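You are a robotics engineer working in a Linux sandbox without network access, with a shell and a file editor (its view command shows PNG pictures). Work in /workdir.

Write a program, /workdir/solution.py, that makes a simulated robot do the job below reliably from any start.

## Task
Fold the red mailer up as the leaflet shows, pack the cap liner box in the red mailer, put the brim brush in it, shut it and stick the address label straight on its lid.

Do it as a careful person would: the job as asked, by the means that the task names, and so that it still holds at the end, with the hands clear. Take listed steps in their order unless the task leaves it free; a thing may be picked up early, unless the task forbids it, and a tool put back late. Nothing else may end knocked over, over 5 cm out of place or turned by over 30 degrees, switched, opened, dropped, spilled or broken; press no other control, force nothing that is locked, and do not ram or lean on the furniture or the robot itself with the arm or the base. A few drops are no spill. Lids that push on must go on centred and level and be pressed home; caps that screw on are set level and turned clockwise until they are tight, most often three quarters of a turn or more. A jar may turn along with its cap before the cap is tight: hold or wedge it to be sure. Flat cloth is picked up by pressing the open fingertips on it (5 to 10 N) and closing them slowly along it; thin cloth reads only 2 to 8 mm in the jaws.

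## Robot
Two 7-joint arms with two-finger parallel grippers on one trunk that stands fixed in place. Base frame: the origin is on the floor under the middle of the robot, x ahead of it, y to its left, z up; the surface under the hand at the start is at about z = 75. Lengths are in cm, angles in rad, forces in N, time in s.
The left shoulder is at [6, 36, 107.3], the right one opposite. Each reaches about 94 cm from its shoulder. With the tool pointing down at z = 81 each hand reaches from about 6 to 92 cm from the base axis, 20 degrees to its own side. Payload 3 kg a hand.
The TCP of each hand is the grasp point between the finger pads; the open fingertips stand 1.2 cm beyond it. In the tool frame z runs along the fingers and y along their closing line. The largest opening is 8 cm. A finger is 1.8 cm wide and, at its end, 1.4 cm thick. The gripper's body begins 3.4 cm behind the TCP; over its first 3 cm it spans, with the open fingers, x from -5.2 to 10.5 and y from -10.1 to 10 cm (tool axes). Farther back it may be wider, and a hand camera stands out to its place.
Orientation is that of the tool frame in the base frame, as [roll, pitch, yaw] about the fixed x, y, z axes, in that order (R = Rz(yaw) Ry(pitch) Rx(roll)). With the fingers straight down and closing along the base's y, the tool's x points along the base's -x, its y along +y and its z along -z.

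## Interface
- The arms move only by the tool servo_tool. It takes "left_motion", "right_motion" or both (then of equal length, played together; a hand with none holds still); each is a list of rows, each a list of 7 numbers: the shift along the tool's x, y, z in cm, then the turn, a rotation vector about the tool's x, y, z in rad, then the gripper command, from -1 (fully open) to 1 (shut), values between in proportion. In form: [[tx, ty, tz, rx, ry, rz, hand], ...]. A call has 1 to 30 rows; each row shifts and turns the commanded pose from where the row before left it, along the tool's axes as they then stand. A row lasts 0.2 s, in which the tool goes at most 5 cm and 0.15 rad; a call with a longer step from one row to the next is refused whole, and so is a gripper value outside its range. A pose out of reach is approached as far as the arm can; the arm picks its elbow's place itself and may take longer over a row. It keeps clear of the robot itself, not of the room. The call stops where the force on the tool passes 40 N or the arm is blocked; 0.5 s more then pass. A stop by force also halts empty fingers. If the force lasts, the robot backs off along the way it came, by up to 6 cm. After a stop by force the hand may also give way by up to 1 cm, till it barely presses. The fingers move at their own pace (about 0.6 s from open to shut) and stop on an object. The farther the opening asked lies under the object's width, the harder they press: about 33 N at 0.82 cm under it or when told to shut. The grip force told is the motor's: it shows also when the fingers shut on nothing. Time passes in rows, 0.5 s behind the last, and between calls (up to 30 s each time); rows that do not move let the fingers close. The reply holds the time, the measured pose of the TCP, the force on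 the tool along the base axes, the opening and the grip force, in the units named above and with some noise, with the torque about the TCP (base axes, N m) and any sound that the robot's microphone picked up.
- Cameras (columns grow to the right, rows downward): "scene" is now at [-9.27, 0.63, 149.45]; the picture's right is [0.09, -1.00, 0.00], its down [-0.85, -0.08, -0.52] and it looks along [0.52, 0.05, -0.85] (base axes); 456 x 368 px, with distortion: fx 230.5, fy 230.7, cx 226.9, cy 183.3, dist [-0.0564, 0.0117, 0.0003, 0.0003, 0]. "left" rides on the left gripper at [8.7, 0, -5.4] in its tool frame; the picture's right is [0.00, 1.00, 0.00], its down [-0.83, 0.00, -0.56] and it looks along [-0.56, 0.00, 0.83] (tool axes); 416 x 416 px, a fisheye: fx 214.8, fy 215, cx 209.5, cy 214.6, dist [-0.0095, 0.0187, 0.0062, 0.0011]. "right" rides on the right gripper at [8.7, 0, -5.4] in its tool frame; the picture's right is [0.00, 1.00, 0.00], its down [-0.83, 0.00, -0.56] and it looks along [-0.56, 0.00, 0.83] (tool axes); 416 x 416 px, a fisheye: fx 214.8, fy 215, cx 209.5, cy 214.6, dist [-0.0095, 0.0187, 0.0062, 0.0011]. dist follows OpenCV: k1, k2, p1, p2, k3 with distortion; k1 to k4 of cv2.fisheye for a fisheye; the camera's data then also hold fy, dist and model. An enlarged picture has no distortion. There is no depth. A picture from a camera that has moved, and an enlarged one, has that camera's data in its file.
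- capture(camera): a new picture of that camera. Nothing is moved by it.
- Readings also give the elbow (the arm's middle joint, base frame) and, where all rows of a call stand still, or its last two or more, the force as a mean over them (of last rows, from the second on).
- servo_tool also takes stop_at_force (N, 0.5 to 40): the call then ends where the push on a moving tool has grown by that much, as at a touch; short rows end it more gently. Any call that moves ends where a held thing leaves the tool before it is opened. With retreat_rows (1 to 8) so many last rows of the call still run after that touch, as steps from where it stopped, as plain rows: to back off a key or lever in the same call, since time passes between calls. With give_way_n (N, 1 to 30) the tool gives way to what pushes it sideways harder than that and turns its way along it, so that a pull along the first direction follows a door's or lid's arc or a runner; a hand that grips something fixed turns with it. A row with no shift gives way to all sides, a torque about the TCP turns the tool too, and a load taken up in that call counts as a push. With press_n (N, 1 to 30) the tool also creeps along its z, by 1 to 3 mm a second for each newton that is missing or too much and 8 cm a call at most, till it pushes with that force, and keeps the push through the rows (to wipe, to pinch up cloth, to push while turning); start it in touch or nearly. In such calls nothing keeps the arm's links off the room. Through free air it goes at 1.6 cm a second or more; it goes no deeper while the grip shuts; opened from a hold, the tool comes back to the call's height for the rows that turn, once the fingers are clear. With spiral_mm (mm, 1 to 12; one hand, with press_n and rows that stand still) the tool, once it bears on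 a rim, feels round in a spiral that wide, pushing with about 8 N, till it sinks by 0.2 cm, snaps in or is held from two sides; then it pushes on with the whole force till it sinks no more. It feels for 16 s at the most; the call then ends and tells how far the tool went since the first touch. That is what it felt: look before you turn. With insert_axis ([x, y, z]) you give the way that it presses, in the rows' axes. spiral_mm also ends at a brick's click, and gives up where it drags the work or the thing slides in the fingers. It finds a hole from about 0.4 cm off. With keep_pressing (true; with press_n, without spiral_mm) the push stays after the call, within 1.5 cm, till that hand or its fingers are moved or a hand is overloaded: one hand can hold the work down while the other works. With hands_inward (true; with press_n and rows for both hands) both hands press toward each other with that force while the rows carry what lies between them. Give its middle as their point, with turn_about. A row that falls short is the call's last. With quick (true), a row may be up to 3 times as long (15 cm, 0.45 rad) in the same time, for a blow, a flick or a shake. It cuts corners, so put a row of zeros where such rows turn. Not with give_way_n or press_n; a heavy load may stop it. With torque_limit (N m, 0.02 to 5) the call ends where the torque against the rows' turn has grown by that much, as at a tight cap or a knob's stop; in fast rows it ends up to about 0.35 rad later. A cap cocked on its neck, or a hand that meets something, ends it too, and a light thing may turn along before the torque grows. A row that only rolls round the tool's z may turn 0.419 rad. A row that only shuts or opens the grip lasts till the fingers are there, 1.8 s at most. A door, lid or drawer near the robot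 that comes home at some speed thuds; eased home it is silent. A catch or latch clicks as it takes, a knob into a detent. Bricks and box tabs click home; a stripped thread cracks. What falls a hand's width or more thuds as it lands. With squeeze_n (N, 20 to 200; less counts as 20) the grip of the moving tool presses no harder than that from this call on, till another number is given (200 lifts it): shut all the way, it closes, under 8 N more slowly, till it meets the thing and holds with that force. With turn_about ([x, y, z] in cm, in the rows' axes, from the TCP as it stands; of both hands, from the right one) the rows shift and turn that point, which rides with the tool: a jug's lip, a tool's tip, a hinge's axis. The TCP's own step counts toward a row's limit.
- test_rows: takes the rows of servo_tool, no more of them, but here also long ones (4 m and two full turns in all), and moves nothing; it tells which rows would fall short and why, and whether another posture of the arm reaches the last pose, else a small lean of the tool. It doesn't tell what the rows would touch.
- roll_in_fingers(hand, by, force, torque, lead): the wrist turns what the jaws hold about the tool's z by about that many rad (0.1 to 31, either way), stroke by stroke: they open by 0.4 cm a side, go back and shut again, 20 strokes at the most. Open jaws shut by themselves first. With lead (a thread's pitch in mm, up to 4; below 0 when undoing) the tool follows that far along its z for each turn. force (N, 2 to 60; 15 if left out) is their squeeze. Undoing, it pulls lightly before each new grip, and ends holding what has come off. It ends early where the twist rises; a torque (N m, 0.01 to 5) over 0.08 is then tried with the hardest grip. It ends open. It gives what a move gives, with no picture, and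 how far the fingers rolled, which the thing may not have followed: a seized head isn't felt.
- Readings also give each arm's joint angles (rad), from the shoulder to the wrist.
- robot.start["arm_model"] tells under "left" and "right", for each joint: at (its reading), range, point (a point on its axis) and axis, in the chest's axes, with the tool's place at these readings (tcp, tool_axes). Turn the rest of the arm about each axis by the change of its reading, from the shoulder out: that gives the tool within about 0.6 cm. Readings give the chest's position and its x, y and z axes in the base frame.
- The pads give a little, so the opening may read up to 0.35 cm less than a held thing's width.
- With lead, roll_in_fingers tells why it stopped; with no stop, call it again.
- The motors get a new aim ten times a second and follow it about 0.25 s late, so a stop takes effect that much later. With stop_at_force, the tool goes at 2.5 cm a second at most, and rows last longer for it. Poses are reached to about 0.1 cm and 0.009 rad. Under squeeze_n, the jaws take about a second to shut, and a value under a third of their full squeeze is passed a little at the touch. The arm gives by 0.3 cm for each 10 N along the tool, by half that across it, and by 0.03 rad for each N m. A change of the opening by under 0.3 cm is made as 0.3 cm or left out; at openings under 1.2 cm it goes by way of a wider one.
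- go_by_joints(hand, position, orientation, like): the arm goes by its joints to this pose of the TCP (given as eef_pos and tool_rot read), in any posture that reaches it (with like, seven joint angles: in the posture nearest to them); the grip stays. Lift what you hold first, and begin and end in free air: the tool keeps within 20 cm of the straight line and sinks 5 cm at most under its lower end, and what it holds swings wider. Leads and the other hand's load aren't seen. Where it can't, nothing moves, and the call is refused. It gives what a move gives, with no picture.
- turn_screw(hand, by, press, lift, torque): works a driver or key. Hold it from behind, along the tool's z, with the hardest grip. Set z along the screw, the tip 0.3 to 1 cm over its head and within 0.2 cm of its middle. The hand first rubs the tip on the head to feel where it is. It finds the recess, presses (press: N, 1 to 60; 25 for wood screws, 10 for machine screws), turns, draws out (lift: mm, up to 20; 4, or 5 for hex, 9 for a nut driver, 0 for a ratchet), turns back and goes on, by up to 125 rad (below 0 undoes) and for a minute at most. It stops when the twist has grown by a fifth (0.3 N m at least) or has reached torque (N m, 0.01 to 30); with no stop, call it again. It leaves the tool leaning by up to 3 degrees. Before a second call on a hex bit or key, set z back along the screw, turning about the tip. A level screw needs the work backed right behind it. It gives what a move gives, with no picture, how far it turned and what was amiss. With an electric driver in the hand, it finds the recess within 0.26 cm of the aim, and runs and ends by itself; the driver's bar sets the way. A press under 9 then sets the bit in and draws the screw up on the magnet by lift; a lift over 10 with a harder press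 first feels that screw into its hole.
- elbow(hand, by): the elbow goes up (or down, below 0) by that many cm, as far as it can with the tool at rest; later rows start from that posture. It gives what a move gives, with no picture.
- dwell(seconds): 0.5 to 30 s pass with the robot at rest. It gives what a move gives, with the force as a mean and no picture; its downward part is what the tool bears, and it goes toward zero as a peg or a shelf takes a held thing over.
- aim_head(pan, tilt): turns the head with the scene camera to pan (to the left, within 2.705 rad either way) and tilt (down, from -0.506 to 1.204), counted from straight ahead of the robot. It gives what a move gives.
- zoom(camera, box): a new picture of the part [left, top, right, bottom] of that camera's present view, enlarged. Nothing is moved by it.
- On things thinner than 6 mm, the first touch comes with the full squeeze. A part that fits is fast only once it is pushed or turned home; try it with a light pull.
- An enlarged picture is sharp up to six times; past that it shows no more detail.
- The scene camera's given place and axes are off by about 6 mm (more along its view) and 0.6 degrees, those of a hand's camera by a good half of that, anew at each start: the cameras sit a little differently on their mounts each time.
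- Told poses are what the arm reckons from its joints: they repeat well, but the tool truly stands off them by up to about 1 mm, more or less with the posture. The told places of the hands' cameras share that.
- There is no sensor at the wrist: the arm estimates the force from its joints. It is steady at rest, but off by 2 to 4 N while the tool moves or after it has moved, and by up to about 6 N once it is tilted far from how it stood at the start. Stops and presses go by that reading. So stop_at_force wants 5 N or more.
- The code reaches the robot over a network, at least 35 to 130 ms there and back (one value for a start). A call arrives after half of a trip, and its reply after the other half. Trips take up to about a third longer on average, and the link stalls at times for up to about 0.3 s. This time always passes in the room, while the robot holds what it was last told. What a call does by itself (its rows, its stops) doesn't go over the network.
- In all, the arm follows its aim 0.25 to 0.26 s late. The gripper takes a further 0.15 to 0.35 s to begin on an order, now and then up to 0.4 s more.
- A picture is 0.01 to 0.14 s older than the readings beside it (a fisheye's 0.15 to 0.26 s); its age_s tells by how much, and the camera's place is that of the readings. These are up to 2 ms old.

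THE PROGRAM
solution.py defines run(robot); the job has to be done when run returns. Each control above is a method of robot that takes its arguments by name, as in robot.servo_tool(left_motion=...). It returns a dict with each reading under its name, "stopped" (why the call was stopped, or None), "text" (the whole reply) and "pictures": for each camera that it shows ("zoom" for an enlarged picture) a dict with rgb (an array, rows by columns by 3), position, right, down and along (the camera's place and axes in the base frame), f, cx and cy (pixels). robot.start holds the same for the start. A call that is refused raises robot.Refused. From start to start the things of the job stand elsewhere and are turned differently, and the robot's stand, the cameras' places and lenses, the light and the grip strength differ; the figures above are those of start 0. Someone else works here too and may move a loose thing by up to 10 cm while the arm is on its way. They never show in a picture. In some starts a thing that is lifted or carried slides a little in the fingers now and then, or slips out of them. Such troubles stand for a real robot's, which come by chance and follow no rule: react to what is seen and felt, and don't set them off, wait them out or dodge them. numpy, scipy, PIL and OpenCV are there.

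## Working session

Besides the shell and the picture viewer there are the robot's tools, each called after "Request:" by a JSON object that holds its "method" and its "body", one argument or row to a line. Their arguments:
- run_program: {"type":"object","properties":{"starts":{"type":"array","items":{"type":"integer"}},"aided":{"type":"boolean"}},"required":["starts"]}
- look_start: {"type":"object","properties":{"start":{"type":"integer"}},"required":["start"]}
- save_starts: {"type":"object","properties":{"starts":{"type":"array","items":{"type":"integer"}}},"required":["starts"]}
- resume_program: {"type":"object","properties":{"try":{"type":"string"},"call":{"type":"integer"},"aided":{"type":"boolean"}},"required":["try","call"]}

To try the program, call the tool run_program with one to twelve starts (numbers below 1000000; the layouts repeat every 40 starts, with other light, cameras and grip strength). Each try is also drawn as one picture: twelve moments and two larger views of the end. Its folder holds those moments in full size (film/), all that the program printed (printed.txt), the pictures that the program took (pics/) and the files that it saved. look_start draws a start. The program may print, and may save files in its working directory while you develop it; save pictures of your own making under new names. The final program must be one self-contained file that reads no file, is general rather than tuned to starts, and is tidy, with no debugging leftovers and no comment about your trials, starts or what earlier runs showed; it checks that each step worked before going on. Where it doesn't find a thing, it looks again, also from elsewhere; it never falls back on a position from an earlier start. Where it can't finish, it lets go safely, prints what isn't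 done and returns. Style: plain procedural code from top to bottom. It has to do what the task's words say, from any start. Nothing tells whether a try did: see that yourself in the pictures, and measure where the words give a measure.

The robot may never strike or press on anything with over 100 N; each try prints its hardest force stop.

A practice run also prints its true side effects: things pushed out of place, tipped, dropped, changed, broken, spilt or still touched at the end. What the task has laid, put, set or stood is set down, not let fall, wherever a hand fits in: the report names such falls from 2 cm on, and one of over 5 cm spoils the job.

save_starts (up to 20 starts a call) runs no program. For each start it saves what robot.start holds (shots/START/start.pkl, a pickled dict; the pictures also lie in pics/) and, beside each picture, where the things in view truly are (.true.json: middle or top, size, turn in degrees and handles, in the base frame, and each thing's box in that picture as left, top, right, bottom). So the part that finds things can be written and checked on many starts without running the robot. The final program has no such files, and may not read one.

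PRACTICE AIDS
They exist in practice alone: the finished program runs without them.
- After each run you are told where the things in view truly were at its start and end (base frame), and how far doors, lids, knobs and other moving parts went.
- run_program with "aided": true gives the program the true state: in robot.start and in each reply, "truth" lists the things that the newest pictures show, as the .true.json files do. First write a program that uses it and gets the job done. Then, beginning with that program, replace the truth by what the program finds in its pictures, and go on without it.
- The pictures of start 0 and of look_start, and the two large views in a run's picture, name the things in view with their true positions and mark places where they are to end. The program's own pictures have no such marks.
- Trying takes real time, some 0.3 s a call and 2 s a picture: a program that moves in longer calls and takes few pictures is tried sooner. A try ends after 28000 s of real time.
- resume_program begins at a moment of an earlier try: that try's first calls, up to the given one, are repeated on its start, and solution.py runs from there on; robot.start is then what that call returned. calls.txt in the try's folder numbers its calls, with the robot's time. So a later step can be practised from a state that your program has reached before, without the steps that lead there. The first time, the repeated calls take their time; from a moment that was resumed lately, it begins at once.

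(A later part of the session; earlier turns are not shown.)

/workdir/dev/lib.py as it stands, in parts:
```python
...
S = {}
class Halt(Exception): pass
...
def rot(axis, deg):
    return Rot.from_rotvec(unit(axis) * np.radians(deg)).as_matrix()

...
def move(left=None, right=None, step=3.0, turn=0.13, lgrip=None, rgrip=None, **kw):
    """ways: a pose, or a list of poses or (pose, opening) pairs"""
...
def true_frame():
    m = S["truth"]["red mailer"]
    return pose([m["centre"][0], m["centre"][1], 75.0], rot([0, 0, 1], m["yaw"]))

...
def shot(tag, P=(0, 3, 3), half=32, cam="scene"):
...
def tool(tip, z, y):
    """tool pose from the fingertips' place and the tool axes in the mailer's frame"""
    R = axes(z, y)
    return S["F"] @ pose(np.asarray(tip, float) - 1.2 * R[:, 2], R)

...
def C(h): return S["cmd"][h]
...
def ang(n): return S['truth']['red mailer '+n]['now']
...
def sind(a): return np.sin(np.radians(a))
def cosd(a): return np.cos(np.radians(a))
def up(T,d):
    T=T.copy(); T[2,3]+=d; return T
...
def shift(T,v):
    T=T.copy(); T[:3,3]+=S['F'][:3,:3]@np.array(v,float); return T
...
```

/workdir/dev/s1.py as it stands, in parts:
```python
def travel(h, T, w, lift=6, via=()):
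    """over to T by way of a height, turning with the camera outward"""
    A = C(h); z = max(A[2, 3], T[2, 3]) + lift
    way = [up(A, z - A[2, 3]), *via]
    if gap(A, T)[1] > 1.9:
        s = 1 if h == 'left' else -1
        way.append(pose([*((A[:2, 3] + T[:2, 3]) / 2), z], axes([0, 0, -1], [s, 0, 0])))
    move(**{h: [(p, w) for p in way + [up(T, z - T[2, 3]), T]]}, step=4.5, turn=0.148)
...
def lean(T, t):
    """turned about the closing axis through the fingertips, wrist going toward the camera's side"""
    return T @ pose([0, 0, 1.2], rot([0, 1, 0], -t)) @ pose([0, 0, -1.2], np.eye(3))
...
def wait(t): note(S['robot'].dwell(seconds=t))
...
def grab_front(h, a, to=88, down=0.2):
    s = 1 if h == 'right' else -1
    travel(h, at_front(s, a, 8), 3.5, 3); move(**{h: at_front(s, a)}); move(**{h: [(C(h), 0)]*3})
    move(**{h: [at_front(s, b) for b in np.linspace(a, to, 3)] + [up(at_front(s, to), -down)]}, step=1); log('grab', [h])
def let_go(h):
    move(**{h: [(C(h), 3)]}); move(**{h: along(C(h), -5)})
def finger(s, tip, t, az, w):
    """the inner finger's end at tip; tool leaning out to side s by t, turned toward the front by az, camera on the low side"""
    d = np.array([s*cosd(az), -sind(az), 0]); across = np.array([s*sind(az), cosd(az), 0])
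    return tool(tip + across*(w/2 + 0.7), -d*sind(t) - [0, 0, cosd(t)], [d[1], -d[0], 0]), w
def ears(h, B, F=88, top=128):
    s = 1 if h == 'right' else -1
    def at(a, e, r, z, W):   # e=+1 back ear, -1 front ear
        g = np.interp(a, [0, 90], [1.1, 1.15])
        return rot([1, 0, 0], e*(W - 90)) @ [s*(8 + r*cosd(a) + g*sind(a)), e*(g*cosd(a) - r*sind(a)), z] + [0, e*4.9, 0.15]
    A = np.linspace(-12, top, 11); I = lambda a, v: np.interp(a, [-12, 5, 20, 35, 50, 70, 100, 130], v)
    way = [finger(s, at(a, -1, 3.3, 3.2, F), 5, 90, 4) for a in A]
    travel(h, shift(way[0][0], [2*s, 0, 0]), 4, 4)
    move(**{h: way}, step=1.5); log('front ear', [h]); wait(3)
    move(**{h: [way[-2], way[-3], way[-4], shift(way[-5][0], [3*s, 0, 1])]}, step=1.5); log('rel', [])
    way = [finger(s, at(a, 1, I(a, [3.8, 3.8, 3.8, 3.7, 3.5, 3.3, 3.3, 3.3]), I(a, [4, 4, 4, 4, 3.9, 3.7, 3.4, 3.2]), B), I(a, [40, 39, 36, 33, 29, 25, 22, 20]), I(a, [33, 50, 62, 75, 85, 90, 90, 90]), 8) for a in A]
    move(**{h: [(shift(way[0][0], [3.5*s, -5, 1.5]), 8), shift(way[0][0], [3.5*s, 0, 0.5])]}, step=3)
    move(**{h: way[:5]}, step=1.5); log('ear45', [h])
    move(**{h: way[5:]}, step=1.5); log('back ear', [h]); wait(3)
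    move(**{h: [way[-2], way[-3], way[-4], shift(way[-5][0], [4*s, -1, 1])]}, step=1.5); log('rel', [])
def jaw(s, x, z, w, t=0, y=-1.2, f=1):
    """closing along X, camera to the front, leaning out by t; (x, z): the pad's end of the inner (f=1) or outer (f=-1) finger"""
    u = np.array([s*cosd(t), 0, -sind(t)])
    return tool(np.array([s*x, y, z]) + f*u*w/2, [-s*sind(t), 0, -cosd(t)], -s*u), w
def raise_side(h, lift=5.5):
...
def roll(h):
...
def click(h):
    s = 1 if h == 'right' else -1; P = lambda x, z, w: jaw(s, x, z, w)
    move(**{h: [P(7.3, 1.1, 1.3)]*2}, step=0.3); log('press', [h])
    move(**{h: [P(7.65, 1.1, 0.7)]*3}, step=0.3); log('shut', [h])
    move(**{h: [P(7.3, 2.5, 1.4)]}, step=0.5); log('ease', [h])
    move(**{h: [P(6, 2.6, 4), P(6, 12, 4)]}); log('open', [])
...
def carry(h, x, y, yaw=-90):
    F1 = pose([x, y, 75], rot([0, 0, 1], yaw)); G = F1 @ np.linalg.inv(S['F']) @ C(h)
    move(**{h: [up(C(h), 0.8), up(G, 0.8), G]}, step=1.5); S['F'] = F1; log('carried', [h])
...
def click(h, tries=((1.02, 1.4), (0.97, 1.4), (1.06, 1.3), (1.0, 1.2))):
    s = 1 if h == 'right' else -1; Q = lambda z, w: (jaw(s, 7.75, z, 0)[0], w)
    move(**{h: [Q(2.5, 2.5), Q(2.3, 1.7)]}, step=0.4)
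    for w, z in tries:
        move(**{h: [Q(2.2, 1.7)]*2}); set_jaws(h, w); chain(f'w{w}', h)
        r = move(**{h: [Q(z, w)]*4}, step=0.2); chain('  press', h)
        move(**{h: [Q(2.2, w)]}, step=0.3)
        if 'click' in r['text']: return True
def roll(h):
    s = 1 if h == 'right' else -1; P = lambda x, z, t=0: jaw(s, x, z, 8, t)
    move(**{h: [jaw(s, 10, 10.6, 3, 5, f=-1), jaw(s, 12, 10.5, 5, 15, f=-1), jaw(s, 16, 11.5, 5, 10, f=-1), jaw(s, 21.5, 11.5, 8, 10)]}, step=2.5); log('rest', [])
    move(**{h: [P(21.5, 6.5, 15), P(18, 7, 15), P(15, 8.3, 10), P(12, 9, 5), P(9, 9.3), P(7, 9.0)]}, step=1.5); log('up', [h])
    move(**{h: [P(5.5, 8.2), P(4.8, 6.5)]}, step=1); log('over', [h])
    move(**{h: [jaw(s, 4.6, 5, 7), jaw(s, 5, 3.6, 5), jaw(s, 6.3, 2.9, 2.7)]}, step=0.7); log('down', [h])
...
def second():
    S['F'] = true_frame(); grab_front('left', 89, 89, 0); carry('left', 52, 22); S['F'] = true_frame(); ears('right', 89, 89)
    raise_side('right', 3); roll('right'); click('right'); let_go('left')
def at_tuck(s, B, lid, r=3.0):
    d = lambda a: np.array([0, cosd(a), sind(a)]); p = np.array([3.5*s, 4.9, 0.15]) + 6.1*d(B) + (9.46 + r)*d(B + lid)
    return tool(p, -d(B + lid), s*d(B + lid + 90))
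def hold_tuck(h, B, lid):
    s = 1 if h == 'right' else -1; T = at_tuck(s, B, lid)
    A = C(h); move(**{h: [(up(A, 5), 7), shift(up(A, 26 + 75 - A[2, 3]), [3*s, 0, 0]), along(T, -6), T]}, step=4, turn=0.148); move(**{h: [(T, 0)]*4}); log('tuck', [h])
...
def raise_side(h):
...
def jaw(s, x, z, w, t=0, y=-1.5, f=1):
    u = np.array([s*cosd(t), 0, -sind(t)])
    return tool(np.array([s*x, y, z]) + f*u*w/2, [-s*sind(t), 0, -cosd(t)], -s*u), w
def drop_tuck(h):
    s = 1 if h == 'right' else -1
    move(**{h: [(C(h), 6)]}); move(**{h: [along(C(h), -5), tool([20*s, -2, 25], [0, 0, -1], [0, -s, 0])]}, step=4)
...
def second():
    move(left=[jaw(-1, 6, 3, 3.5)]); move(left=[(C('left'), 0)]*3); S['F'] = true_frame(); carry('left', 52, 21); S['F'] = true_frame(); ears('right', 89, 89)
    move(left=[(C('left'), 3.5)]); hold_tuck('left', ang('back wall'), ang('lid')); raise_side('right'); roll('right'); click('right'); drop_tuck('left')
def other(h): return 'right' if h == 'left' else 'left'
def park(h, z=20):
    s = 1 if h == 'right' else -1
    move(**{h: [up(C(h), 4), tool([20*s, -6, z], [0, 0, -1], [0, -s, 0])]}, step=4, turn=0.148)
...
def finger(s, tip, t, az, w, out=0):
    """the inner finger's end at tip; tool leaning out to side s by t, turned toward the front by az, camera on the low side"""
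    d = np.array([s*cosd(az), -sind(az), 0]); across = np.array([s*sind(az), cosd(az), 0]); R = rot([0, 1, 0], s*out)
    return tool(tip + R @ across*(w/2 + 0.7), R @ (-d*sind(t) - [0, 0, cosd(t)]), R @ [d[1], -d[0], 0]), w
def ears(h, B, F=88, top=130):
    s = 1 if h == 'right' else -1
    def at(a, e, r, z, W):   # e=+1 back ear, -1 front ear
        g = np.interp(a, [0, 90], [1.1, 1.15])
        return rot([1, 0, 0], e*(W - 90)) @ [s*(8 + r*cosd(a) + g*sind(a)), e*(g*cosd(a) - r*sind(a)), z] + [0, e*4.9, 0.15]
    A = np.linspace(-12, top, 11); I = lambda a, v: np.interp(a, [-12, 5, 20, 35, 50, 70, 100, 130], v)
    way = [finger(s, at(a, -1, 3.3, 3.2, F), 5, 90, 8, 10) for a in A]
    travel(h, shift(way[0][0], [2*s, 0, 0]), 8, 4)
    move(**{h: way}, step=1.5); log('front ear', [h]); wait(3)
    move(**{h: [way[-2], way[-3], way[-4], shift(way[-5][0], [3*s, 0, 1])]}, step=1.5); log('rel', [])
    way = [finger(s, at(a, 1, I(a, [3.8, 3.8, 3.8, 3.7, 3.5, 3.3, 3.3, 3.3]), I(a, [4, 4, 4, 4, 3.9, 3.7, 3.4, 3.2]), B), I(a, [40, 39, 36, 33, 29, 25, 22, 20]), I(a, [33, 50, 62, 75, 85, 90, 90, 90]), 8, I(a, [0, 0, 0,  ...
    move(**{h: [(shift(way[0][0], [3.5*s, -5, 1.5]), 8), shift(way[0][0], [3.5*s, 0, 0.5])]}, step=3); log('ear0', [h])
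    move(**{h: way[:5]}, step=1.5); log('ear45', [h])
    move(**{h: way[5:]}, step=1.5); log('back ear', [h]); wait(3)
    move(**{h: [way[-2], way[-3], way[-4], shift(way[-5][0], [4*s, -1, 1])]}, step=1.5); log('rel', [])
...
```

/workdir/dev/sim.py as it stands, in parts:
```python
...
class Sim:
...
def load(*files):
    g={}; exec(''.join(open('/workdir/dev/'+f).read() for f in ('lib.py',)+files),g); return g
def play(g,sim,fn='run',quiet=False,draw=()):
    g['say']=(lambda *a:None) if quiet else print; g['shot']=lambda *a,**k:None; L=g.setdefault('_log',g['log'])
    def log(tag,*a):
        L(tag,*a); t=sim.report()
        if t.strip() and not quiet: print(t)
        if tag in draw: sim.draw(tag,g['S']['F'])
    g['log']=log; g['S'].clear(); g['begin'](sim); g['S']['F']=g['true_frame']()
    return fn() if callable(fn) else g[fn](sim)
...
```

```bash
/workdir/last | sed -E 's/ (RFe|RBe|LFe|LBe)=-?1\b//g; s/ L[oti]=(89|90)//g; s/ L[FB]e=(89|90)//g'
```

```text
/workdir/runs/048_start12
[free] t=313.5 L tip[-7.97, -1.17, 2.58] f[-0.2, -0.6, -0.8] w3.98 R tip[22.07, -4.01, 23.97] f[0.3, 0.0, -3.3] w7.98 @[51.7, 13.3, 75.1] -91.0 t0 F=88 B=89 lid=6 tuck=1
[carried] t=318.7 L tip[-7.52, -1.57, 2.58] f[1.2, 0.6, 0.4] w0.94 @[51.8, 22.5, 75.2] -90.0 t0 F=88 B=89 lid=6 tuck=1 Li=91
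[front ear] t=326.7 R tip[11.47, -1.79, 2.63] f[2.7, 0.6, -1.4] w7.98 @[51.8, 22.5, 75.2] -90.0 t0 F=91 RFe=135 Li=91
[rel] t=332.0 @[51.8, 22.5, 75.2] -90.0 t0 F=90 RFe=76 Li=91
[ear0] t=334.8 R tip[17.57, 10.73, 4.55] f[1.6, -1.7, -1.4] w7.98 @[51.9, 22.5, 75.2] -90.0 t0 F=90 B=89 Li=91
[ear45] t=337.8 R tip[16.0, 3.88, 4.09] f[2.8, -0.3, -4.4] w7.98 @[51.8, 22.5, 75.2] -90.0 t0 F=90 RBe=50 Li=91
[back ear] t=339.6 R tip[11.43, 1.59, 2.59] f[5.0, -1.4, -1.0] w7.98 @[51.9, 22.5, 75.2] -90.0 t0 Rw=-0 RFe=76 RBe=128 Li=91
[rel] t=345.1 @[51.9, 22.5, 75.2] -90.0 t0 F=90 B=90 Li=91
[tuck] t=356.4 L tip[-3.42, 3.76, 18.66] f[0.3, -1.0, -0.4] w0.3 @[51.8, 22.5, 75.2] -90.0 t0 F=90 B=90 lid=5 Rw=-0 Lt=88 Li=91
[lifted] t=361.7 L tip[-5.61, 3.75, 19.07] f[1.0, -0.2, -0.2] w0.3 R tip[19.98, -1.64, 3.75] f[3.2, -0.2, -0.2] w7.98 @[51.8, 22.9, 76.0] -90.0 t6 B=90 lid=5 tuck=0 Rw=-0 RFe=76 RBe=72 Lt=88
[under] t=364.1 R tip[16.92, -1.59, 3.77] f[4.6, -2.5, -2.4] w8.0 @[51.8, 22.8, 75.2] -90.0 t0 B=90 lid=6 Rw=-0 RFe=76 RBe=72 Lt=88 Ro=7 Rt=4 Ri=3
  !! right hand out of reach, approached as far as the arm can row 9 (row 9: the arm would meet the other arm; short by 1.4 cm and 0.105 rad)
  drift right [-0.1, -2.76, -0.03] 0.208 f2 t=367.4
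[raised] t=367.4 R tip[9.61, -1.6, 11.12] f[1.6, 0.1, -0.6] w5.13  <right hand out of reach, approached as far as the arm can: row 9 (row 9: the arm would meet the other arm; short by 1.4 cm and 0.105 rad)>@[51.4, 22.6, 75.2] -90.0 t0 F=88 B=88 lid=6 tuck=1 Rw=-0 RFe=76 RBe=72 Ro=8 Rt=23 Ri=-1
  !! right hand out of reach, approached as far as the arm can row 2 (row 2: the arm would meet the other arm; short by 0.5 cm and 0.105 rad)
  drift right [-0.08, 16.11, 0.11] 0.115 f3 t=369.2
[rest] t=369.2  <right hand out of reach, approached as far as the arm can: row 2 (row 2: the arm would meet the other arm; short by 0.5 cm and 0.105 rad)>@[51.4, 22.7, 75.2] -90.0 t0 F=88 B=88 lid=6 tuck=1 Rw=-0 RFe=76 RBe=72 Ro=8 Rt=23 Ri=-1
[up] t=375.0 R tip[11.06, -1.53, 8.96] f[0.7, 1.0, -1.5] w8.0 @[51.5, 22.6, 75.2] -90.0 t0 F=88 B=89 lid=6 tuck=1 Rw=-0 RFe=76 RBe=72 Ro=8 Rt=23 Ri=-1
[over] t=376.4 R tip[8.87, -1.46, 6.46] f[2.3, 0.1, -2.5] w8.0 @[51.5, 22.7, 75.2] -90.0 t0 F=88 B=89 lid=6 tuck=1 Rw=-0 RFe=76 RBe=72 Ro=8 Rt=23 Ri=-1
[down] t=378.6 R tip[7.68, -1.45, 2.87] f[1.6, -0.8, -2.1] w2.69 @[51.5, 22.7, 75.2] -90.0 t0 F=88 B=89 lid=6 tuck=1 Rw=-0 RFe=76 RBe=72 Ro=8 Rt=23 Ri=-1
[palm] t=381.8 [7.5, 23.4, -1.0] end[20.2, 4.31] tip[7.8, -1.5, 1.68] f[2.0, -0.0, -1.0] w1.31 F88.4 B88.7
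[shut] t=383.2 [7.5, 23.4, -1.0] end[20.2, 4.31] tip[7.81, -1.5, 1.67] f[2.0, 1.0, -1.0] w0.3 F88.4 B88.8
[press] t=385.7 [7.5, 23.4, -1.0] end[20.2, 4.31] tip[7.81, -1.42, 1.41] f[2.0, 2.0, -2.0] w1.29 F88.5 B88.8
[palm] t=388.3 [7.5, 23.4, -1.0] end[20.2, 4.31] tip[7.85, -1.44, 1.8] f[2.0, 2.0, -0.0] w1.29 F88.5 B88.8
[shut] t=389.7 [7.5, 23.4, -1.0] end[20.2, 4.31] tip[7.85, -1.44, 1.8] f[2.0, 2.0, -0.0] w0.3 F88.5 B88.9
[press] t=392.9 [7.5, 23.4, -1.0] end[20.2, 4.31] tip[7.8, -1.45, 1.33] f[2.0, -0.0, -1.0] w1.29 F88.5 B88.9
[palm] t=395.8 [7.5, 23.4, -1.0] end[20.2, 4.31] tip[7.8, -1.44, 1.48] f[3.0, 0.0, -2.0] w1.29 F88.5 B88.9
[shut] t=397.4 [7.5, 23.4, -1.0] end[20.2, 4.31] tip[7.81, -1.43, 1.49] f[3.0, 0.0, -2.0] w0.3 F88.6 B88.9
[press] t=400.4 [7.5, 23.4, -1.0] end[20.2, 4.31] tip[7.78, -1.42, 1.14] f[3.0, 0.0, -2.0] w1.29 F88.6 B88.9
[palm] t=403.4 [7.5, 23.4, -1.0] end[20.2, 4.31] tip[7.79, -1.47, 1.66] f[2.0, 0.0, -1.0] w1.29 F88.6 B89.0
[shut] t=404.9 [7.5, 23.4, -1.0] end[20.2, 4.31] tip[7.81, -1.47, 1.66] f[3.0, 0.0, -0.0] w0.3 F88.6 B89.0
[press] t=408.1 [7.5, 23.4, -1.0] end[20.2, 4.31] tip[7.82, -1.47, 1.2] f[1.0, -1.0, -1.0] w1.29 F88.7 B89.0
  !! right hand out of reach, approached as far as the arm can row 7 (row 7: the arm would meet the other arm; short by 1.0 cm and 0.0 rad)
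  drift right [0.01, -0.04, -1.03] 0.008 f3 t=410.1
[open] t=410.1 [7.5, 23.4, -1.0] end[20.2, 4.31] tip[7.79, -1.49, 7.97] f[1.0, -0.0, -3.0] w3.5 F88.7 B89.0
  !! right hand out of reach, approached as far as the arm can row 1 (row 1: the arm would meet the other arm; short by 4.0 cm and 0.0 rad)
  drift right [4.52, 12.22, -12.01] 1.578 f3 t=410.9
   shot two: @[51.6, 22.6, 75.1] -90.0 t0 F=89 B=89 lid=6 tuck=1 Rw=-0 RFe=76 RBe=72 Lt=88 Li=91 Ro=8 Rt=23 Ri=-1
163 414.6 s zoom
06:28:03
```

```bash
cd /workdir/dev; ../callat 048 318.7; python3 - <<'EOF'
s=open('s1.py').read()
s=s.replace("def ears(h, B, F=88, top=130):","def ears(h, B, F=88, top=145, dwell=10):")
i=s.rindex("def ears"); s=s[:i]+s[i:].replace("wait(3)","wait(dwell)").replace("np.linspace(-12, top, 11)","np.linspace(-12, top, 12)").replace("way[-2], way[-3], way[-4], shift(way[-5][0]","way[-2], way[-3], way[-4], way[-5], shift(way[-6][0]")
s=s.replace("    return tool(p, -d(B + lid), s*d(B + lid + 90))","    return lean(tool(p + [0.7*s, 0, 0], -d(B + lid), s*d(B + lid + 90)), 25)")
open('s1.py','w').write(s)
EOF
cat > e11.py <<'EOF'
def main():
    S['F']=true_frame(); move(left=up(C('left'), -0.2))
    S['F'] = true_frame(); ears('right', 88.5, 88.5); park('right'); shot('ears')
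    move(left=[(C('left'), 3.5)]); hold_tuck('left', ang('back wall'), ang('lid')); raise_side('right')
    if ang('right outer wall')<50: return
    roll('right'); click('right'); park('right'); drop_tuck('left'); shot('two')
EOF
./mk s1.py e11.py
cat > t1.py <<'EOF'
from sim import *
g=load('s1.py'); globals().update(g)
g['click']=lambda h: (_ for _ in ()).throw(Halt())
A={'front wall':88.5,'back wall':88.5,'lid':5,'left front ear':90,'left back ear':90,'left outer wall':90,'left wall top':90,'left inner wall':90}
def go():
    move(left=jaw(-1,6,9,3.5)[0],right=tool([20,-2,25],[0,0,-1],[0,-1,0]),lgrip=3.5); second()
sim=Sim(at=(52,14,-90),hard=0.57,ang=A)
try: play(g,sim,go,draw=('front ear','ear0','ear45','back ear','tuck'))
except Halt: pass
EOF
./ts | sed -E 's/ L[oti]=(89|90)//g; s/ L[FB]e=(89|90)//g; s/L[+-]p?:L[oi]=[0-9]+//g'| grep -v '^ *$'
```

```text
117 318.7 s servo_tool
[carried] L tip[-7.5, -1.5, 2.61] f[-0.1, -0.0, 0.2] @[52.0, 22.5, 75.2] -90 t0 F=88 B=88 lid=5
[front ear] R tip[10.81, -2.09, 2.67] f[11.7, 3.1, 1.3] @[51.8, 22.6, 75.2] -91 t0 F=87 B=88 lid=5 RFe=137 Lt=91 Ro=-1
          R+:RFe=5 R.body:L.body=10 near-0.6(1, 1)
[rel] @[52.0, 22.5, 75.2] -90 t0 F=87 B=89 lid=5 RFe=79
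          R+:RFe=3 R.body:L.body=10 near0.1(1, 1)
[ear0] R tip[17.55, 10.81, 4.6] f[-0.0, 0.0, -0.0] @[52.0, 22.5, 75.2] -90 t0 F=87 B=89 lid=5 RFe=79
[ear45] R tip[16.01, 3.95, 4.14] f[2.3, 0.1, 0.4] @[52.0, 22.5, 75.2] -90 t0 F=87 B=91 lid=5 RFe=79 RBe=53
          R+:RBe=2
[back ear] R tip[10.88, 2.07, 2.69] f[15.7, -2.9, 1.2] @[52.1, 22.7, 75.3] -89 t1 F=87 B=88 lid=5 RFe=79 RBe=130 Lt=91 Ro=-1
          R+:RBe=4 R.body:L.body=13 R.box:Rw=0 near-0.6(1, 1)
[rel] @[52.0, 22.5, 75.2] -90 t0 F=88 B=87 lid=5 RFe=79 RBe=74 Lt=91
          R+:RBe=2 R.body:L.body=13 near0.2(1, 1)
[tuck] L tip[-4.2, 4.2, 18.68] f[0.0, 0.0, -0.0] @[52.0, 22.5, 75.2] -90 t0 F=89 B=89 lid=5 RFe=79 RBe=74
[lifted] L tip[-6.34, 4.2, 19.03] f[0.2, -0.0, 0.2] w0.3 R tip[19.94, -1.5, 3.82] f[-0.0, 0.0, -0.0] @[52.0, 22.6, 76.1] -90 t7 F=89 B=89 lid=5 RFe=79 RBe=74 Ro=-1
[under] R tip[16.85, -1.5, 3.82] f[1.0, 0.1, -0.2] @[52.0, 22.6, 75.2] -90 t0 F=89 B=89 lid=5 RFe=79 RBe=74 Ro=6 Rt=4 Ri=4
          R-p:Ri=2
[raised] R tip[7.12, -1.51, 11.1] f[1.5, -0.3, 0.4] @[52.2, 22.5, 75.2] -90 t0 F=87 B=89 lid=6 tuck=-1 Rw=-1 RFe=88 RBe=89 Ro=79 Rt=9 Ri=8
          R-:Ri=2 R-p:Ri=3
[rest] @[51.8, 22.2, 75.3] -90 t1 F=88 B=87 lid=6 RFe=83 RBe=83 Ro=43
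          R-:Ri=1 R-p:Ri=1
[up] R tip[11.04, -1.49, 9.06] f[2.0, 0.4, 2.1] @[52.0, 22.4, 75.2] -90 t0 F=88 B=89 lid=5 RFe=90 RBe=90 Ro=90 Rt=35 Ri=14
          R+:Ri=6
[over] R tip[8.81, -1.49, 6.59] f[0.6, 0.6, 3.1] @[52.2, 22.4, 75.2] -90 t0 F=88 B=89 lid=5 tuck=-1 RFe=90 RBe=90 Ro=90 Rt=75 Ri=15
          R+:Ri=3
[down] R tip[7.6, -1.5, 2.96] f[-1.5, 0.3, 1.9] @[52.4, 22.0, 75.3] -90 t1 F=88 B=90 lid=5 tuck=-1 RFe=90 RBe=90 Ro=89 Rt=92 Ri=63
          R+:Ri=4 R+p:Ri=1
```

View /workdir/dev/lay0.png

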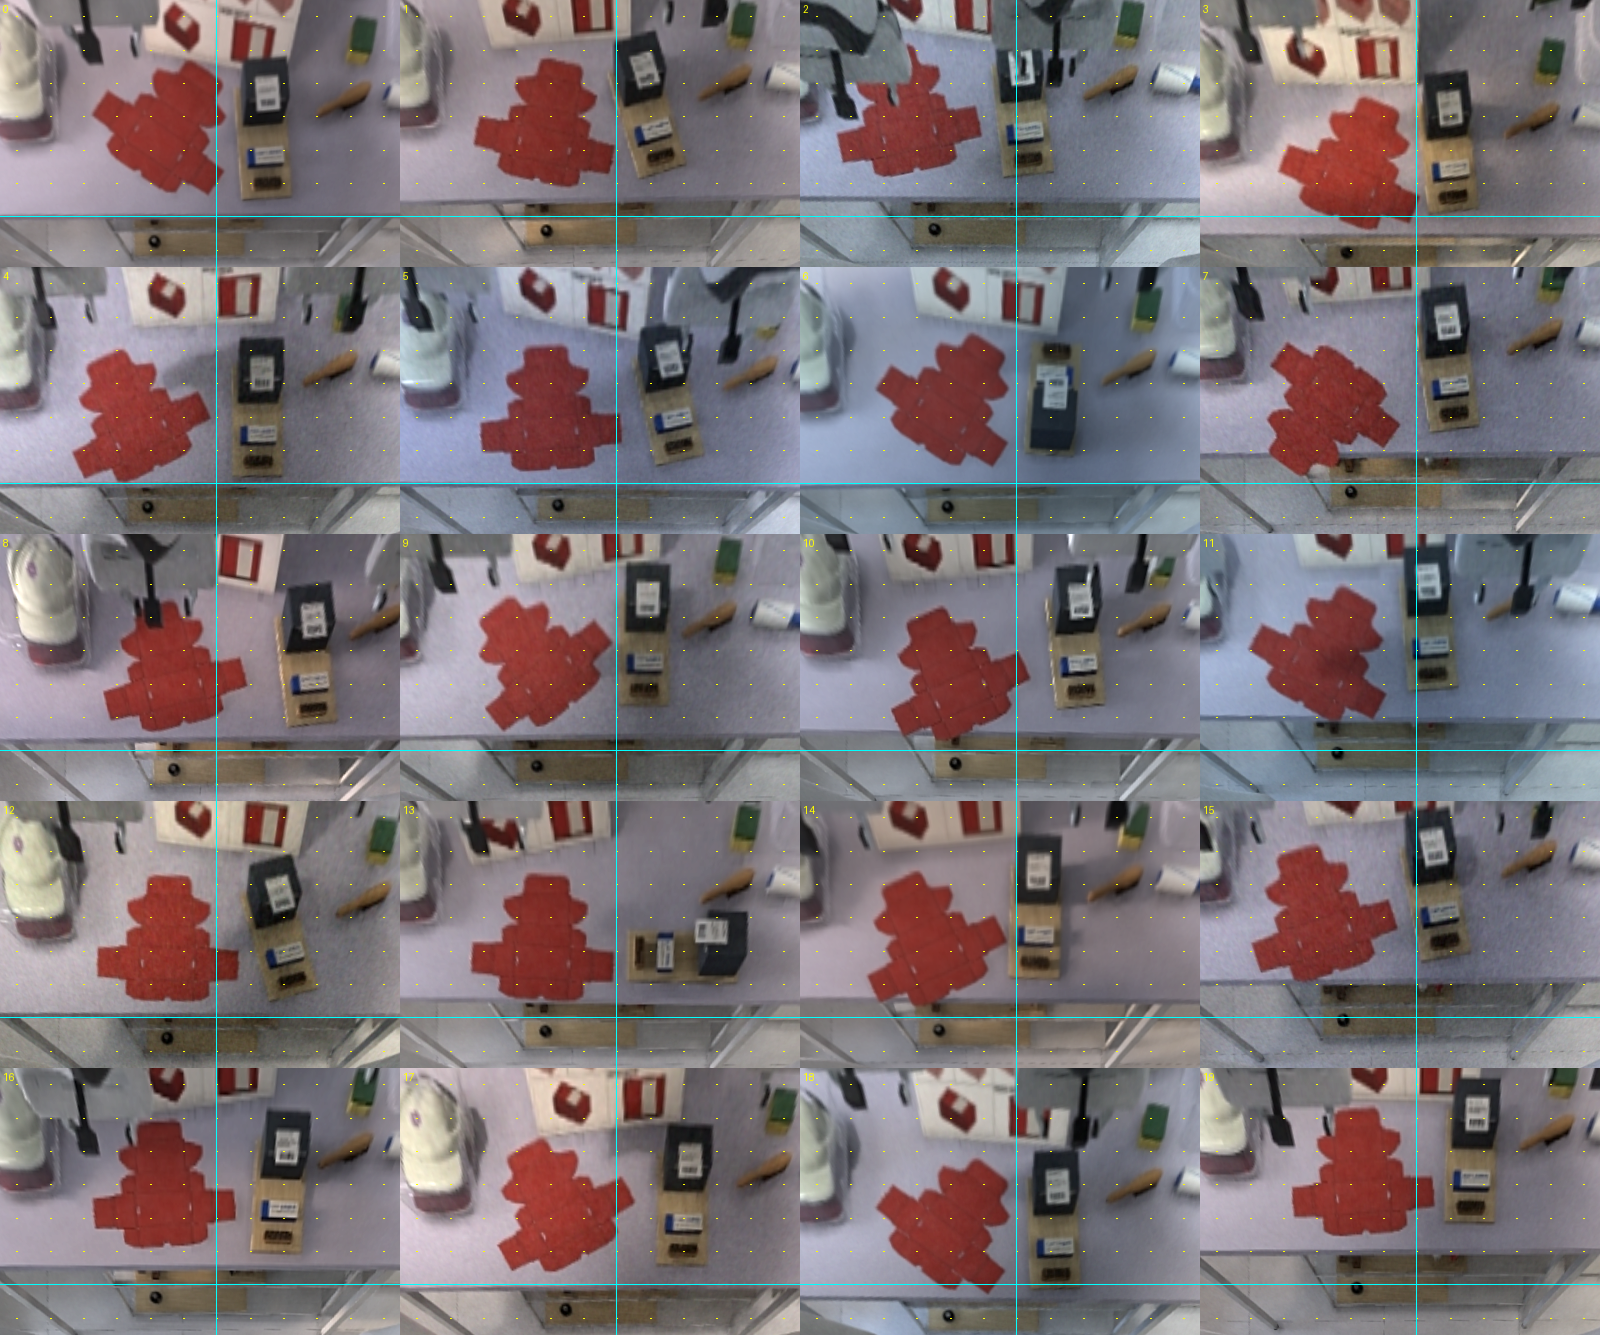

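```bash
cd /workdir/dev; cat survey.py | head -40; python3 -c "
from PIL import Image; print(Image.open('lay0.png').size, Image.open('lay1.png').size)"
```

```text
from lib import *
import pickle,json,glob
def things(n):
    d={}
    for f in glob.glob(f'/workdir/shots/{n}/pics/*.true.json'):
        for t in json.load(open(f))['things']: d[t['name']]=t
    return d
def corners(t):
    c=np.array(t['centre'][:2]); a=np.radians(t['yaw']); u=np.array([np.cos(a),np.sin(a)]); v=np.array([-u[1],u[0]])
    return np.array([c+u*t['size'][0]/2*i+v*t['size'][1]/2*j for i,j in ((1,1),(1,-1),(-1,-1),(-1,1))])
if __name__=='__main__':
  names=set()
  for n in range(40):
    st=pickle.load(open(f'/workdir/shots/{n}/start.pkl','rb')); d=things(n); names|=set(d)
    im=flat(st['pictures']['scene'],pose([0,0,75],np.eye(3)),25,60,-60,-35,0.25).astype(float).mean(2)
    p=np.median(im,0); g=np.abs(np.convolve(p,[1,1,0,-1,-1],'same')); g[:4]=0; g[-4:]=0
    k=np.where(g>0.35*g.max())[0].max(); k=k-4+g[k-4:k+1].argmax()
    l=d['cap liner box']; a=np.radians(l['yaw']); d['parcel board']=dict(centre=[l['centre'][0]-5.5*np.sin(a),l['centre'][1]+5.5*np.cos(a)],size=[15,33],yaw=l['yaw']); b=corners(d['parcel board']); m=d['red mailer']; f=corners(d['label feeder'])
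    o=np.argsort(-b[:,1])[:2]; 
    cap=[t for k2,t in d.items() if 'cap' in k2 and 'brush' not in k2 and 'liner' not in k2]
    print(n,'edge %.1f'%(25+k*.25),'m',m['centre'][:2],m['yaw'],'board left',np.round(b[o][np.argsort(b[o][:,0])]).tolist(),'feed x>%.0f y<%.0f'%(f[:,0].min(),f[:,1].max()))
  print([x for x in names if 'mailer' not in x])
(1600, 1335) (1600, 1335)
```

```bash
cd /workdir/dev; cat >> s1.py <<'EOF'
def ears(h, B, F=90, top=146, dwell=4):
    s = 1 if h == 'right' else -1
    def at(a, e, r, z, W):   # e=+1 back ear, -1 front ear
        g = np.interp(a, [0, 90], [1.1, 1.15])
        return rot([1, 0, 0], e*(W - 90)) @ [s*(8 + r*cosd(a) + g*sind(a)), e*(g*cosd(a) - r*sind(a)), z] + [0, e*4.9, 0.15]
    A = np.linspace(-12, top, 12); I = lambda a, v: np.interp(a, [-12, 5, 20, 35, 50, 70, 100, 130], v)
    way = [finger(s, at(a, -1, 3.3, 3.2, F), 5, 90, 8) for a in A]
    travel(h, shift(way[0][0], [2*s, 0, 0]), 8, 4)
    move(**{h: way}, step=1.5); log('front ear', [h]); wait(dwell)
    move(**{h: way[-2:-6:-1] + [shift(way[-6][0], [3*s, 0, 1])]}, step=1.5); log('rel', [])
    way = [finger(s, at(a, 1, I(a, [3.8, 3.8, 3.8, 3.7, 3.5, 3.3, 3.3, 3.3]), I(a, [4, 4, 4, 4, 3.9, 3.7, 3.4, 3.2]), B), I(a, [40, 39, 36, 33, 29, 25, 22, 20]), I(a, [33, 50, 62, 75, 85, 90, 90, 90]), 8) for a in A]
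    move(**{h: [(shift(way[0][0], [3.5*s, -5, 1.5]), 8), shift(way[0][0], [3.5*s, 0, 0.5])]}, step=3); log('ear0', [h])
    move(**{h: way[:5]}, step=1.5); log('ear45', [h])
    move(**{h: way[5:]}, step=1.5); log('back ear', [h]); wait(dwell)
    move(**{h: way[-2:-6:-1] + [shift(way[-6][0], [4*s, -1, 1])]}, step=1.5); log('rel', [])
def raise_side(h, top, lift=5.5):
    s = 1 if h == 'right' else -1; o = other(h)
    P = lambda x, z, t=40, w=8: jaw(s, x, z, w, t, -1.2, -1)
    travel(h, P(23, 4)[0], 8, 3); held = C(o).copy()
    move(**{h: [P(23, 1.25)], o: up(held, lift)}, step=1.2); log('lifted')
    move(**{h: [P(19.9, 1.25)]}, step=1.5); move(**{o: held}, step=1); log('under', [h])
    def Q(a):
        t = np.interp(a, [45, 88], [40, 8]); c = np.interp(a, [12, 45, 70], [1.5, 1.5, 2.2])
        return P(8.32 + 12.75*cosd(a) - c*sind(t), 0.15 + 12.75*sind(a) - c*cosd(t), t, np.interp(a, [45, 88], [8, 4]))
    move(**{h: [Q(a) for a in np.linspace(12, top, 9)]}, step=2); log('raised', [h])
    move(**{h: [Q(a) for a in np.linspace(top, 45, 4)] + [Q(30), (shift(Q(22)[0], [3*s, 0, 0]), 8)]}, step=2.5); log('rest', [])
def roll(h):
    s = 1 if h == 'right' else -1; P = lambda x, z, t=0: jaw(s, x, z, 8, t)
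    travel(h, P(23.5, 4.6, 15)[0], 8, 2)
    move(**{h: [P(19.5, 5.3, 15), P(17.5, 7, 15), P(15, 8.3, 10), P(12, 9, 5), P(9, 9.3), P(7, 9.0)]}, step=1.5); log('up', [h])
    move(**{h: [P(5.5, 8.2), P(4.8, 6.5)]}, step=1); log('over', [h])
    move(**{h: [jaw(s, 4.6, 5, 7), jaw(s, 5, 3.6, 5), jaw(s, 5.8, 3.2, 3.6)]}, step=0.7); log('cage', [h])
def jaw(s, x, z, w, t=0, y=-1.2, f=1):
    u = np.array([s*cosd(t), 0, -sind(t)])
    return tool(np.array([s*x, y, z]) + f*u*w/2, [-s*sind(t), 0, -cosd(t)], -s*u), w
def push_back():
    T = lambda y, z, w: (tool([4, y, z], [0, 0, -1], [0, -1, 0]), w)
    move(right=[(shift(C('right'), [6, 0, 18]), 8), T(10.5, 24, 8), T(10.5, 17.5, 8)], step=3)
    move(right=[T(5, 18, 4), T(2.1, 18, 4)], step=1); log('pushed', [])
def walls(XR, XL, done=0):
    for h, at in (('right', XR), ('left', XL))[done:]:
        S['F'] = true_frame(); grab_front(other(h), ang('front wall'), 90); S['F'] = true_frame(); carry(other(h), *at); S['F'] = true_frame()
        ears(h, ang('back wall')); raise_side(h, 70)
        if h == 'right': park(h); let_go('left'); park('left')
    roll('left'); let_go('right'); S['F'] = true_frame(); push_back(); S['F'] = true_frame(); click('left')
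    move(right=[(shift(C('right'),[0,2.5,0]),8), shift(C('right'),[0,2.5,6]), tool([22,-4,24],[0,0,-1],[0,-1,0])], step=3)
    S['F'] = true_frame(); hold_tuck('left', ang('back wall'), ang('lid')); carry('left', XL[0], XR[1]); S['F'] = true_frame()
    roll('right'); click('right'); park('right'); drop_tuck('left')
EOF
cat > t1.py <<'EOF'
from sim import *
g=load('s1.py'); globals().update(g)
g['click']=lambda h: (_ for _ in ()).throw(Halt())
A={'front wall':82,'back wall':78,'lid':5}
def go():
    move(left=tool([-16, 5, 24], [0, 0, -1], [0, 1, 0]),right=tool([20,-2,25],[0,0,-1],[0,-1,0])); walls((48.5,21),(52,10))
sim=Sim(at=(47.5,14,-90),hard=0.57,ang=A)
try: play(g,sim,go,draw=('grab','raised','up','cage'))
except Halt: pass
EOF
./ts | sed -E 's/[LR][+-]p?:F=[0-9]+//g'| grep -v '^ *$'
```

```text
[grab] L tip[-5.01, -4.91, 4.24] f[0.7, -0.6, 7.0] @[47.5, 14.0, 75.2] -90 t0 F=90 B=77 lid=5
[carried] L tip[-4.99, -4.91, 4.23] f[1.9, -0.6, 6.6] @[48.5, 21.0, 75.2] -90 t0 F=90 B=77 lid=5
[front ear] R tip[10.64, -2.07, 3.38] f[1.5, 1.9, 1.1] @[48.4, 21.0, 75.2] -90 t0 F=90 B=77 lid=5 RFe=152
          R+:RFe=5
[rel] @[48.5, 21.0, 75.2] -90 t0 F=90 B=77 lid=5 RFe=87
        R+:RFe=4
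[ear0] R tip[17.55, 11.55, 4.14] f[-0.0, 0.0, -0.0] @[48.5, 21.0, 75.2] -90 t0 F=90 B=77 lid=5 RFe=87
[ear45] R tip[16.0, 4.71, 4.42] f[2.4, -0.1, 1.7] @[48.5, 21.1, 75.2] -90 t0 F=90 B=84 lid=5 RFe=87 RBe=52
          L.body:Lw=1 R+:RBe=5
[back ear] R tip[10.64, 2.86, 3.93] f[1.9, -0.9, 1.4] @[48.6, 21.1, 75.2] -90 t0 F=90 B=73 lid=5 RFe=87 RBe=136
          L.body:Lw=1 R+:RBe=4
[rel] @[48.5, 21.0, 75.2] -90 t0 F=90 B=77 lid=5 RFe=87 RBe=78
          R+:RBe=2
[lifted] L tip[-5.0, -4.9, 9.53] f[-0.2, -0.0, -0.6] w0.31 R tip[19.94, -1.2, 3.82] f[-0.0, 0.0, -0.0] @[48.2, 20.9, 78.7] -90 t20 F=70 B=75 lid=4 RFe=87 RBe=78 Lo=-1 Ro=-1
[under] R tip[16.87, -1.2, 3.82] f[1.4, 0.0, -0.1] @[48.5, 20.9, 75.3] -90 t1 F=90 B=77 lid=5 RFe=87 RBe=78 Lo=1 Ro=5 Rt=4 Ri=3
          R-:Ri=1 R-p:Ri=1
[raised] R tip[9.27, -1.19, 11.14] f[1.5, 0.2, 0.5] @[48.5, 20.9, 75.3] -90 t1 F=90 B=76 lid=5 RFe=88 RBe=81 Lo=1 Ro=64 Rt=9 Ri=8
        R-:Ri=2 R-p:Ri=3
[rest] @[48.5, 20.9, 75.3] -90 t1 F=90 B=77 lid=5 RFe=87 RBe=78 Lo=1 Ro=36
        R-:Ri=2 R-p:Ri=1
[grab] R tip[5.01, -4.91, 4.24] f[-0.7, -0.7, 6.8] @[48.6, 21.0, 75.2] -90 t0 F=90 B=77 lid=5 RFe=87 RBe=78 Ro=28 Rt=-2 Ri=-2
          R.cam:Ri=1
[carried] R tip[5.1, -4.91, 4.23] f[-1.6, -0.6, 6.6] @[52.0, 10.0, 75.2] -90 t0 F=90 B=77 lid=5 RFe=87 RBe=78 Ro=28 Rt=-2 Ri=-2
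         R.cam:Ri=1
[front ear] L tip[-10.64, -2.07, 3.38] f[-1.6, 1.8, 0.9] @[51.9, 9.8, 75.2] -90 t0 F=90 B=77 lid=5 LFe=151 RFe=87 RBe=78 Ro=28 Rt=-2 Ri=-2
      L-:LFe=7     R.cam:Ri=1
[rel] @[52.0, 9.9, 75.2] -90 t0 F=90 B=77 lid=5 LFe=86 RFe=87 RBe=78 Ro=28 Rt=-2 Ri=-2
      L-:LFe=4   R.cam:Ri=1
[ear0] L tip[-17.55, 11.54, 4.14] f[0.0, 0.0, -0.0] @[52.0, 9.9, 75.2] -90 t0 F=90 B=77 lid=5 LFe=86 RFe=87 RBe=78 Ro=28 Rt=-2 Ri=-2
        R.cam:Ri=1
[ear45] L tip[-16.0, 4.71, 4.41] f[-2.3, 0.0, 1.4] @[52.0, 9.8, 75.2] -90 t0 F=90 B=84 lid=5 LFe=86 RFe=87 LBe=50 RBe=78 Ro=28 Rt=-2 Ri=-2
      L-:LBe=6   R.body:Rw=0 R.cam:Ri=1
[back ear] L tip[-10.64, 2.85, 3.93] f[-1.8, -1.0, 1.4] @[52.1, 9.8, 75.2] -90 t0 F=90 B=72 lid=5 LFe=86 RFe=87 LBe=135 RBe=78 Ro=28 Rt=-2 Ri=-2
      L-:LBe=4     R.body:Rw=1 R.cam:Ri=1
[rel] @[52.0, 9.9, 75.2] -90 t0 F=90 B=77 lid=5 LFe=86 RFe=87 LBe=77 RBe=78 Ro=28 Rt=-2 Ri=-2
      L-:LBe=3   R.cam:Ri=1
[lifted] L tip[-19.94, -1.2, 3.82] f[0.0, -0.0, -0.0] w8.0 R tip[5.1, -4.9, 9.53] f[0.0, 0.0, -0.6] @[51.7, 9.9, 78.8] -90 t21 F=70 B=75 lid=4 LFe=86 RFe=87 LBe=77 RBe=78 Lo=-1 Ro=36
          R.cam:Ri=1
[under] L tip[-16.92, -1.24, 3.84] f[-3.2, -1.9, 0.3] @[51.9, 10.2, 75.2] -85 t0 F=85 B=77 lid=5 LFe=86 RFe=87 LBe=77 RBe=78 Lo=5 Lt=6 Li=5 Ro=34
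      L+:Li=1 L+p:Li=3     R.cam:Ri=14
[raised] L tip[-9.27, -1.21, 11.14] f[-1.5, -0.5, 0.6] @[51.7, 10.4, 75.2] -84 t0 F=86 B=75 lid=5 LFe=86 RFe=87 LBe=82 RBe=78 Lo=66 Lt=9 Li=8 Ro=34
      L+:Li=2 L+p:Li=2     R.cam:Ri=12
[rest] @[51.7, 10.4, 75.2] -83 t0 F=86 B=77 lid=5 LFe=86 RFe=87 LBe=77 RBe=78 Lo=37 Ro=34
      L+:Li=1 L+p:Li=1     R.cam:Ri=7
[up] L tip[-11.05, -1.21, 9.04] f[-2.5, -0.7, 1.5] @[51.6, 10.4, 75.2] -83 t0 F=86 B=77 lid=5 LFe=90 RFe=87 LBe=92 RBe=78 Lo=90 Lt=38 Li=14 Ro=34
      L-:Li=5     R.cam:Ri=8
[over] L tip[-8.82, -1.21, 6.6] f[-1.4, -0.7, 3.5] @[51.6, 10.4, 75.2] -83 t0 F=86 B=78 lid=5 LFe=90 RFe=87 LBe=95 RBe=78 Lo=90 Lt=59 Li=34 Ro=34
      L-:Li=4     R.cam:Ri=7
[cage] L tip[-7.52, -1.22, 3.25] f[3.7, -1.0, 1.6] @[51.6, 10.5, 75.2] -83 t0 F=86 B=78 lid=5 LFe=89 RFe=87 LBe=89 RBe=78 Lo=88 Lt=58 Li=88 Ro=34
      L-:Li=5     R.cam:Ri=7 near1.3(1, 2)
[pushed] @[50.6, 10.8, 75.2] -90 t0 F=82 B=83 lid=8 tuck=2 LFe=89 RFe=87 LBe=89 RBe=78 Lo=88 Lt=62 Li=81 Ro=36
      L+:Lo=4 L-:Li=4 L.arm:tuck=1 L.box:Lw=0 L.box:lid=1       R.cam:Ri=5 near0.7(4, 2)
```

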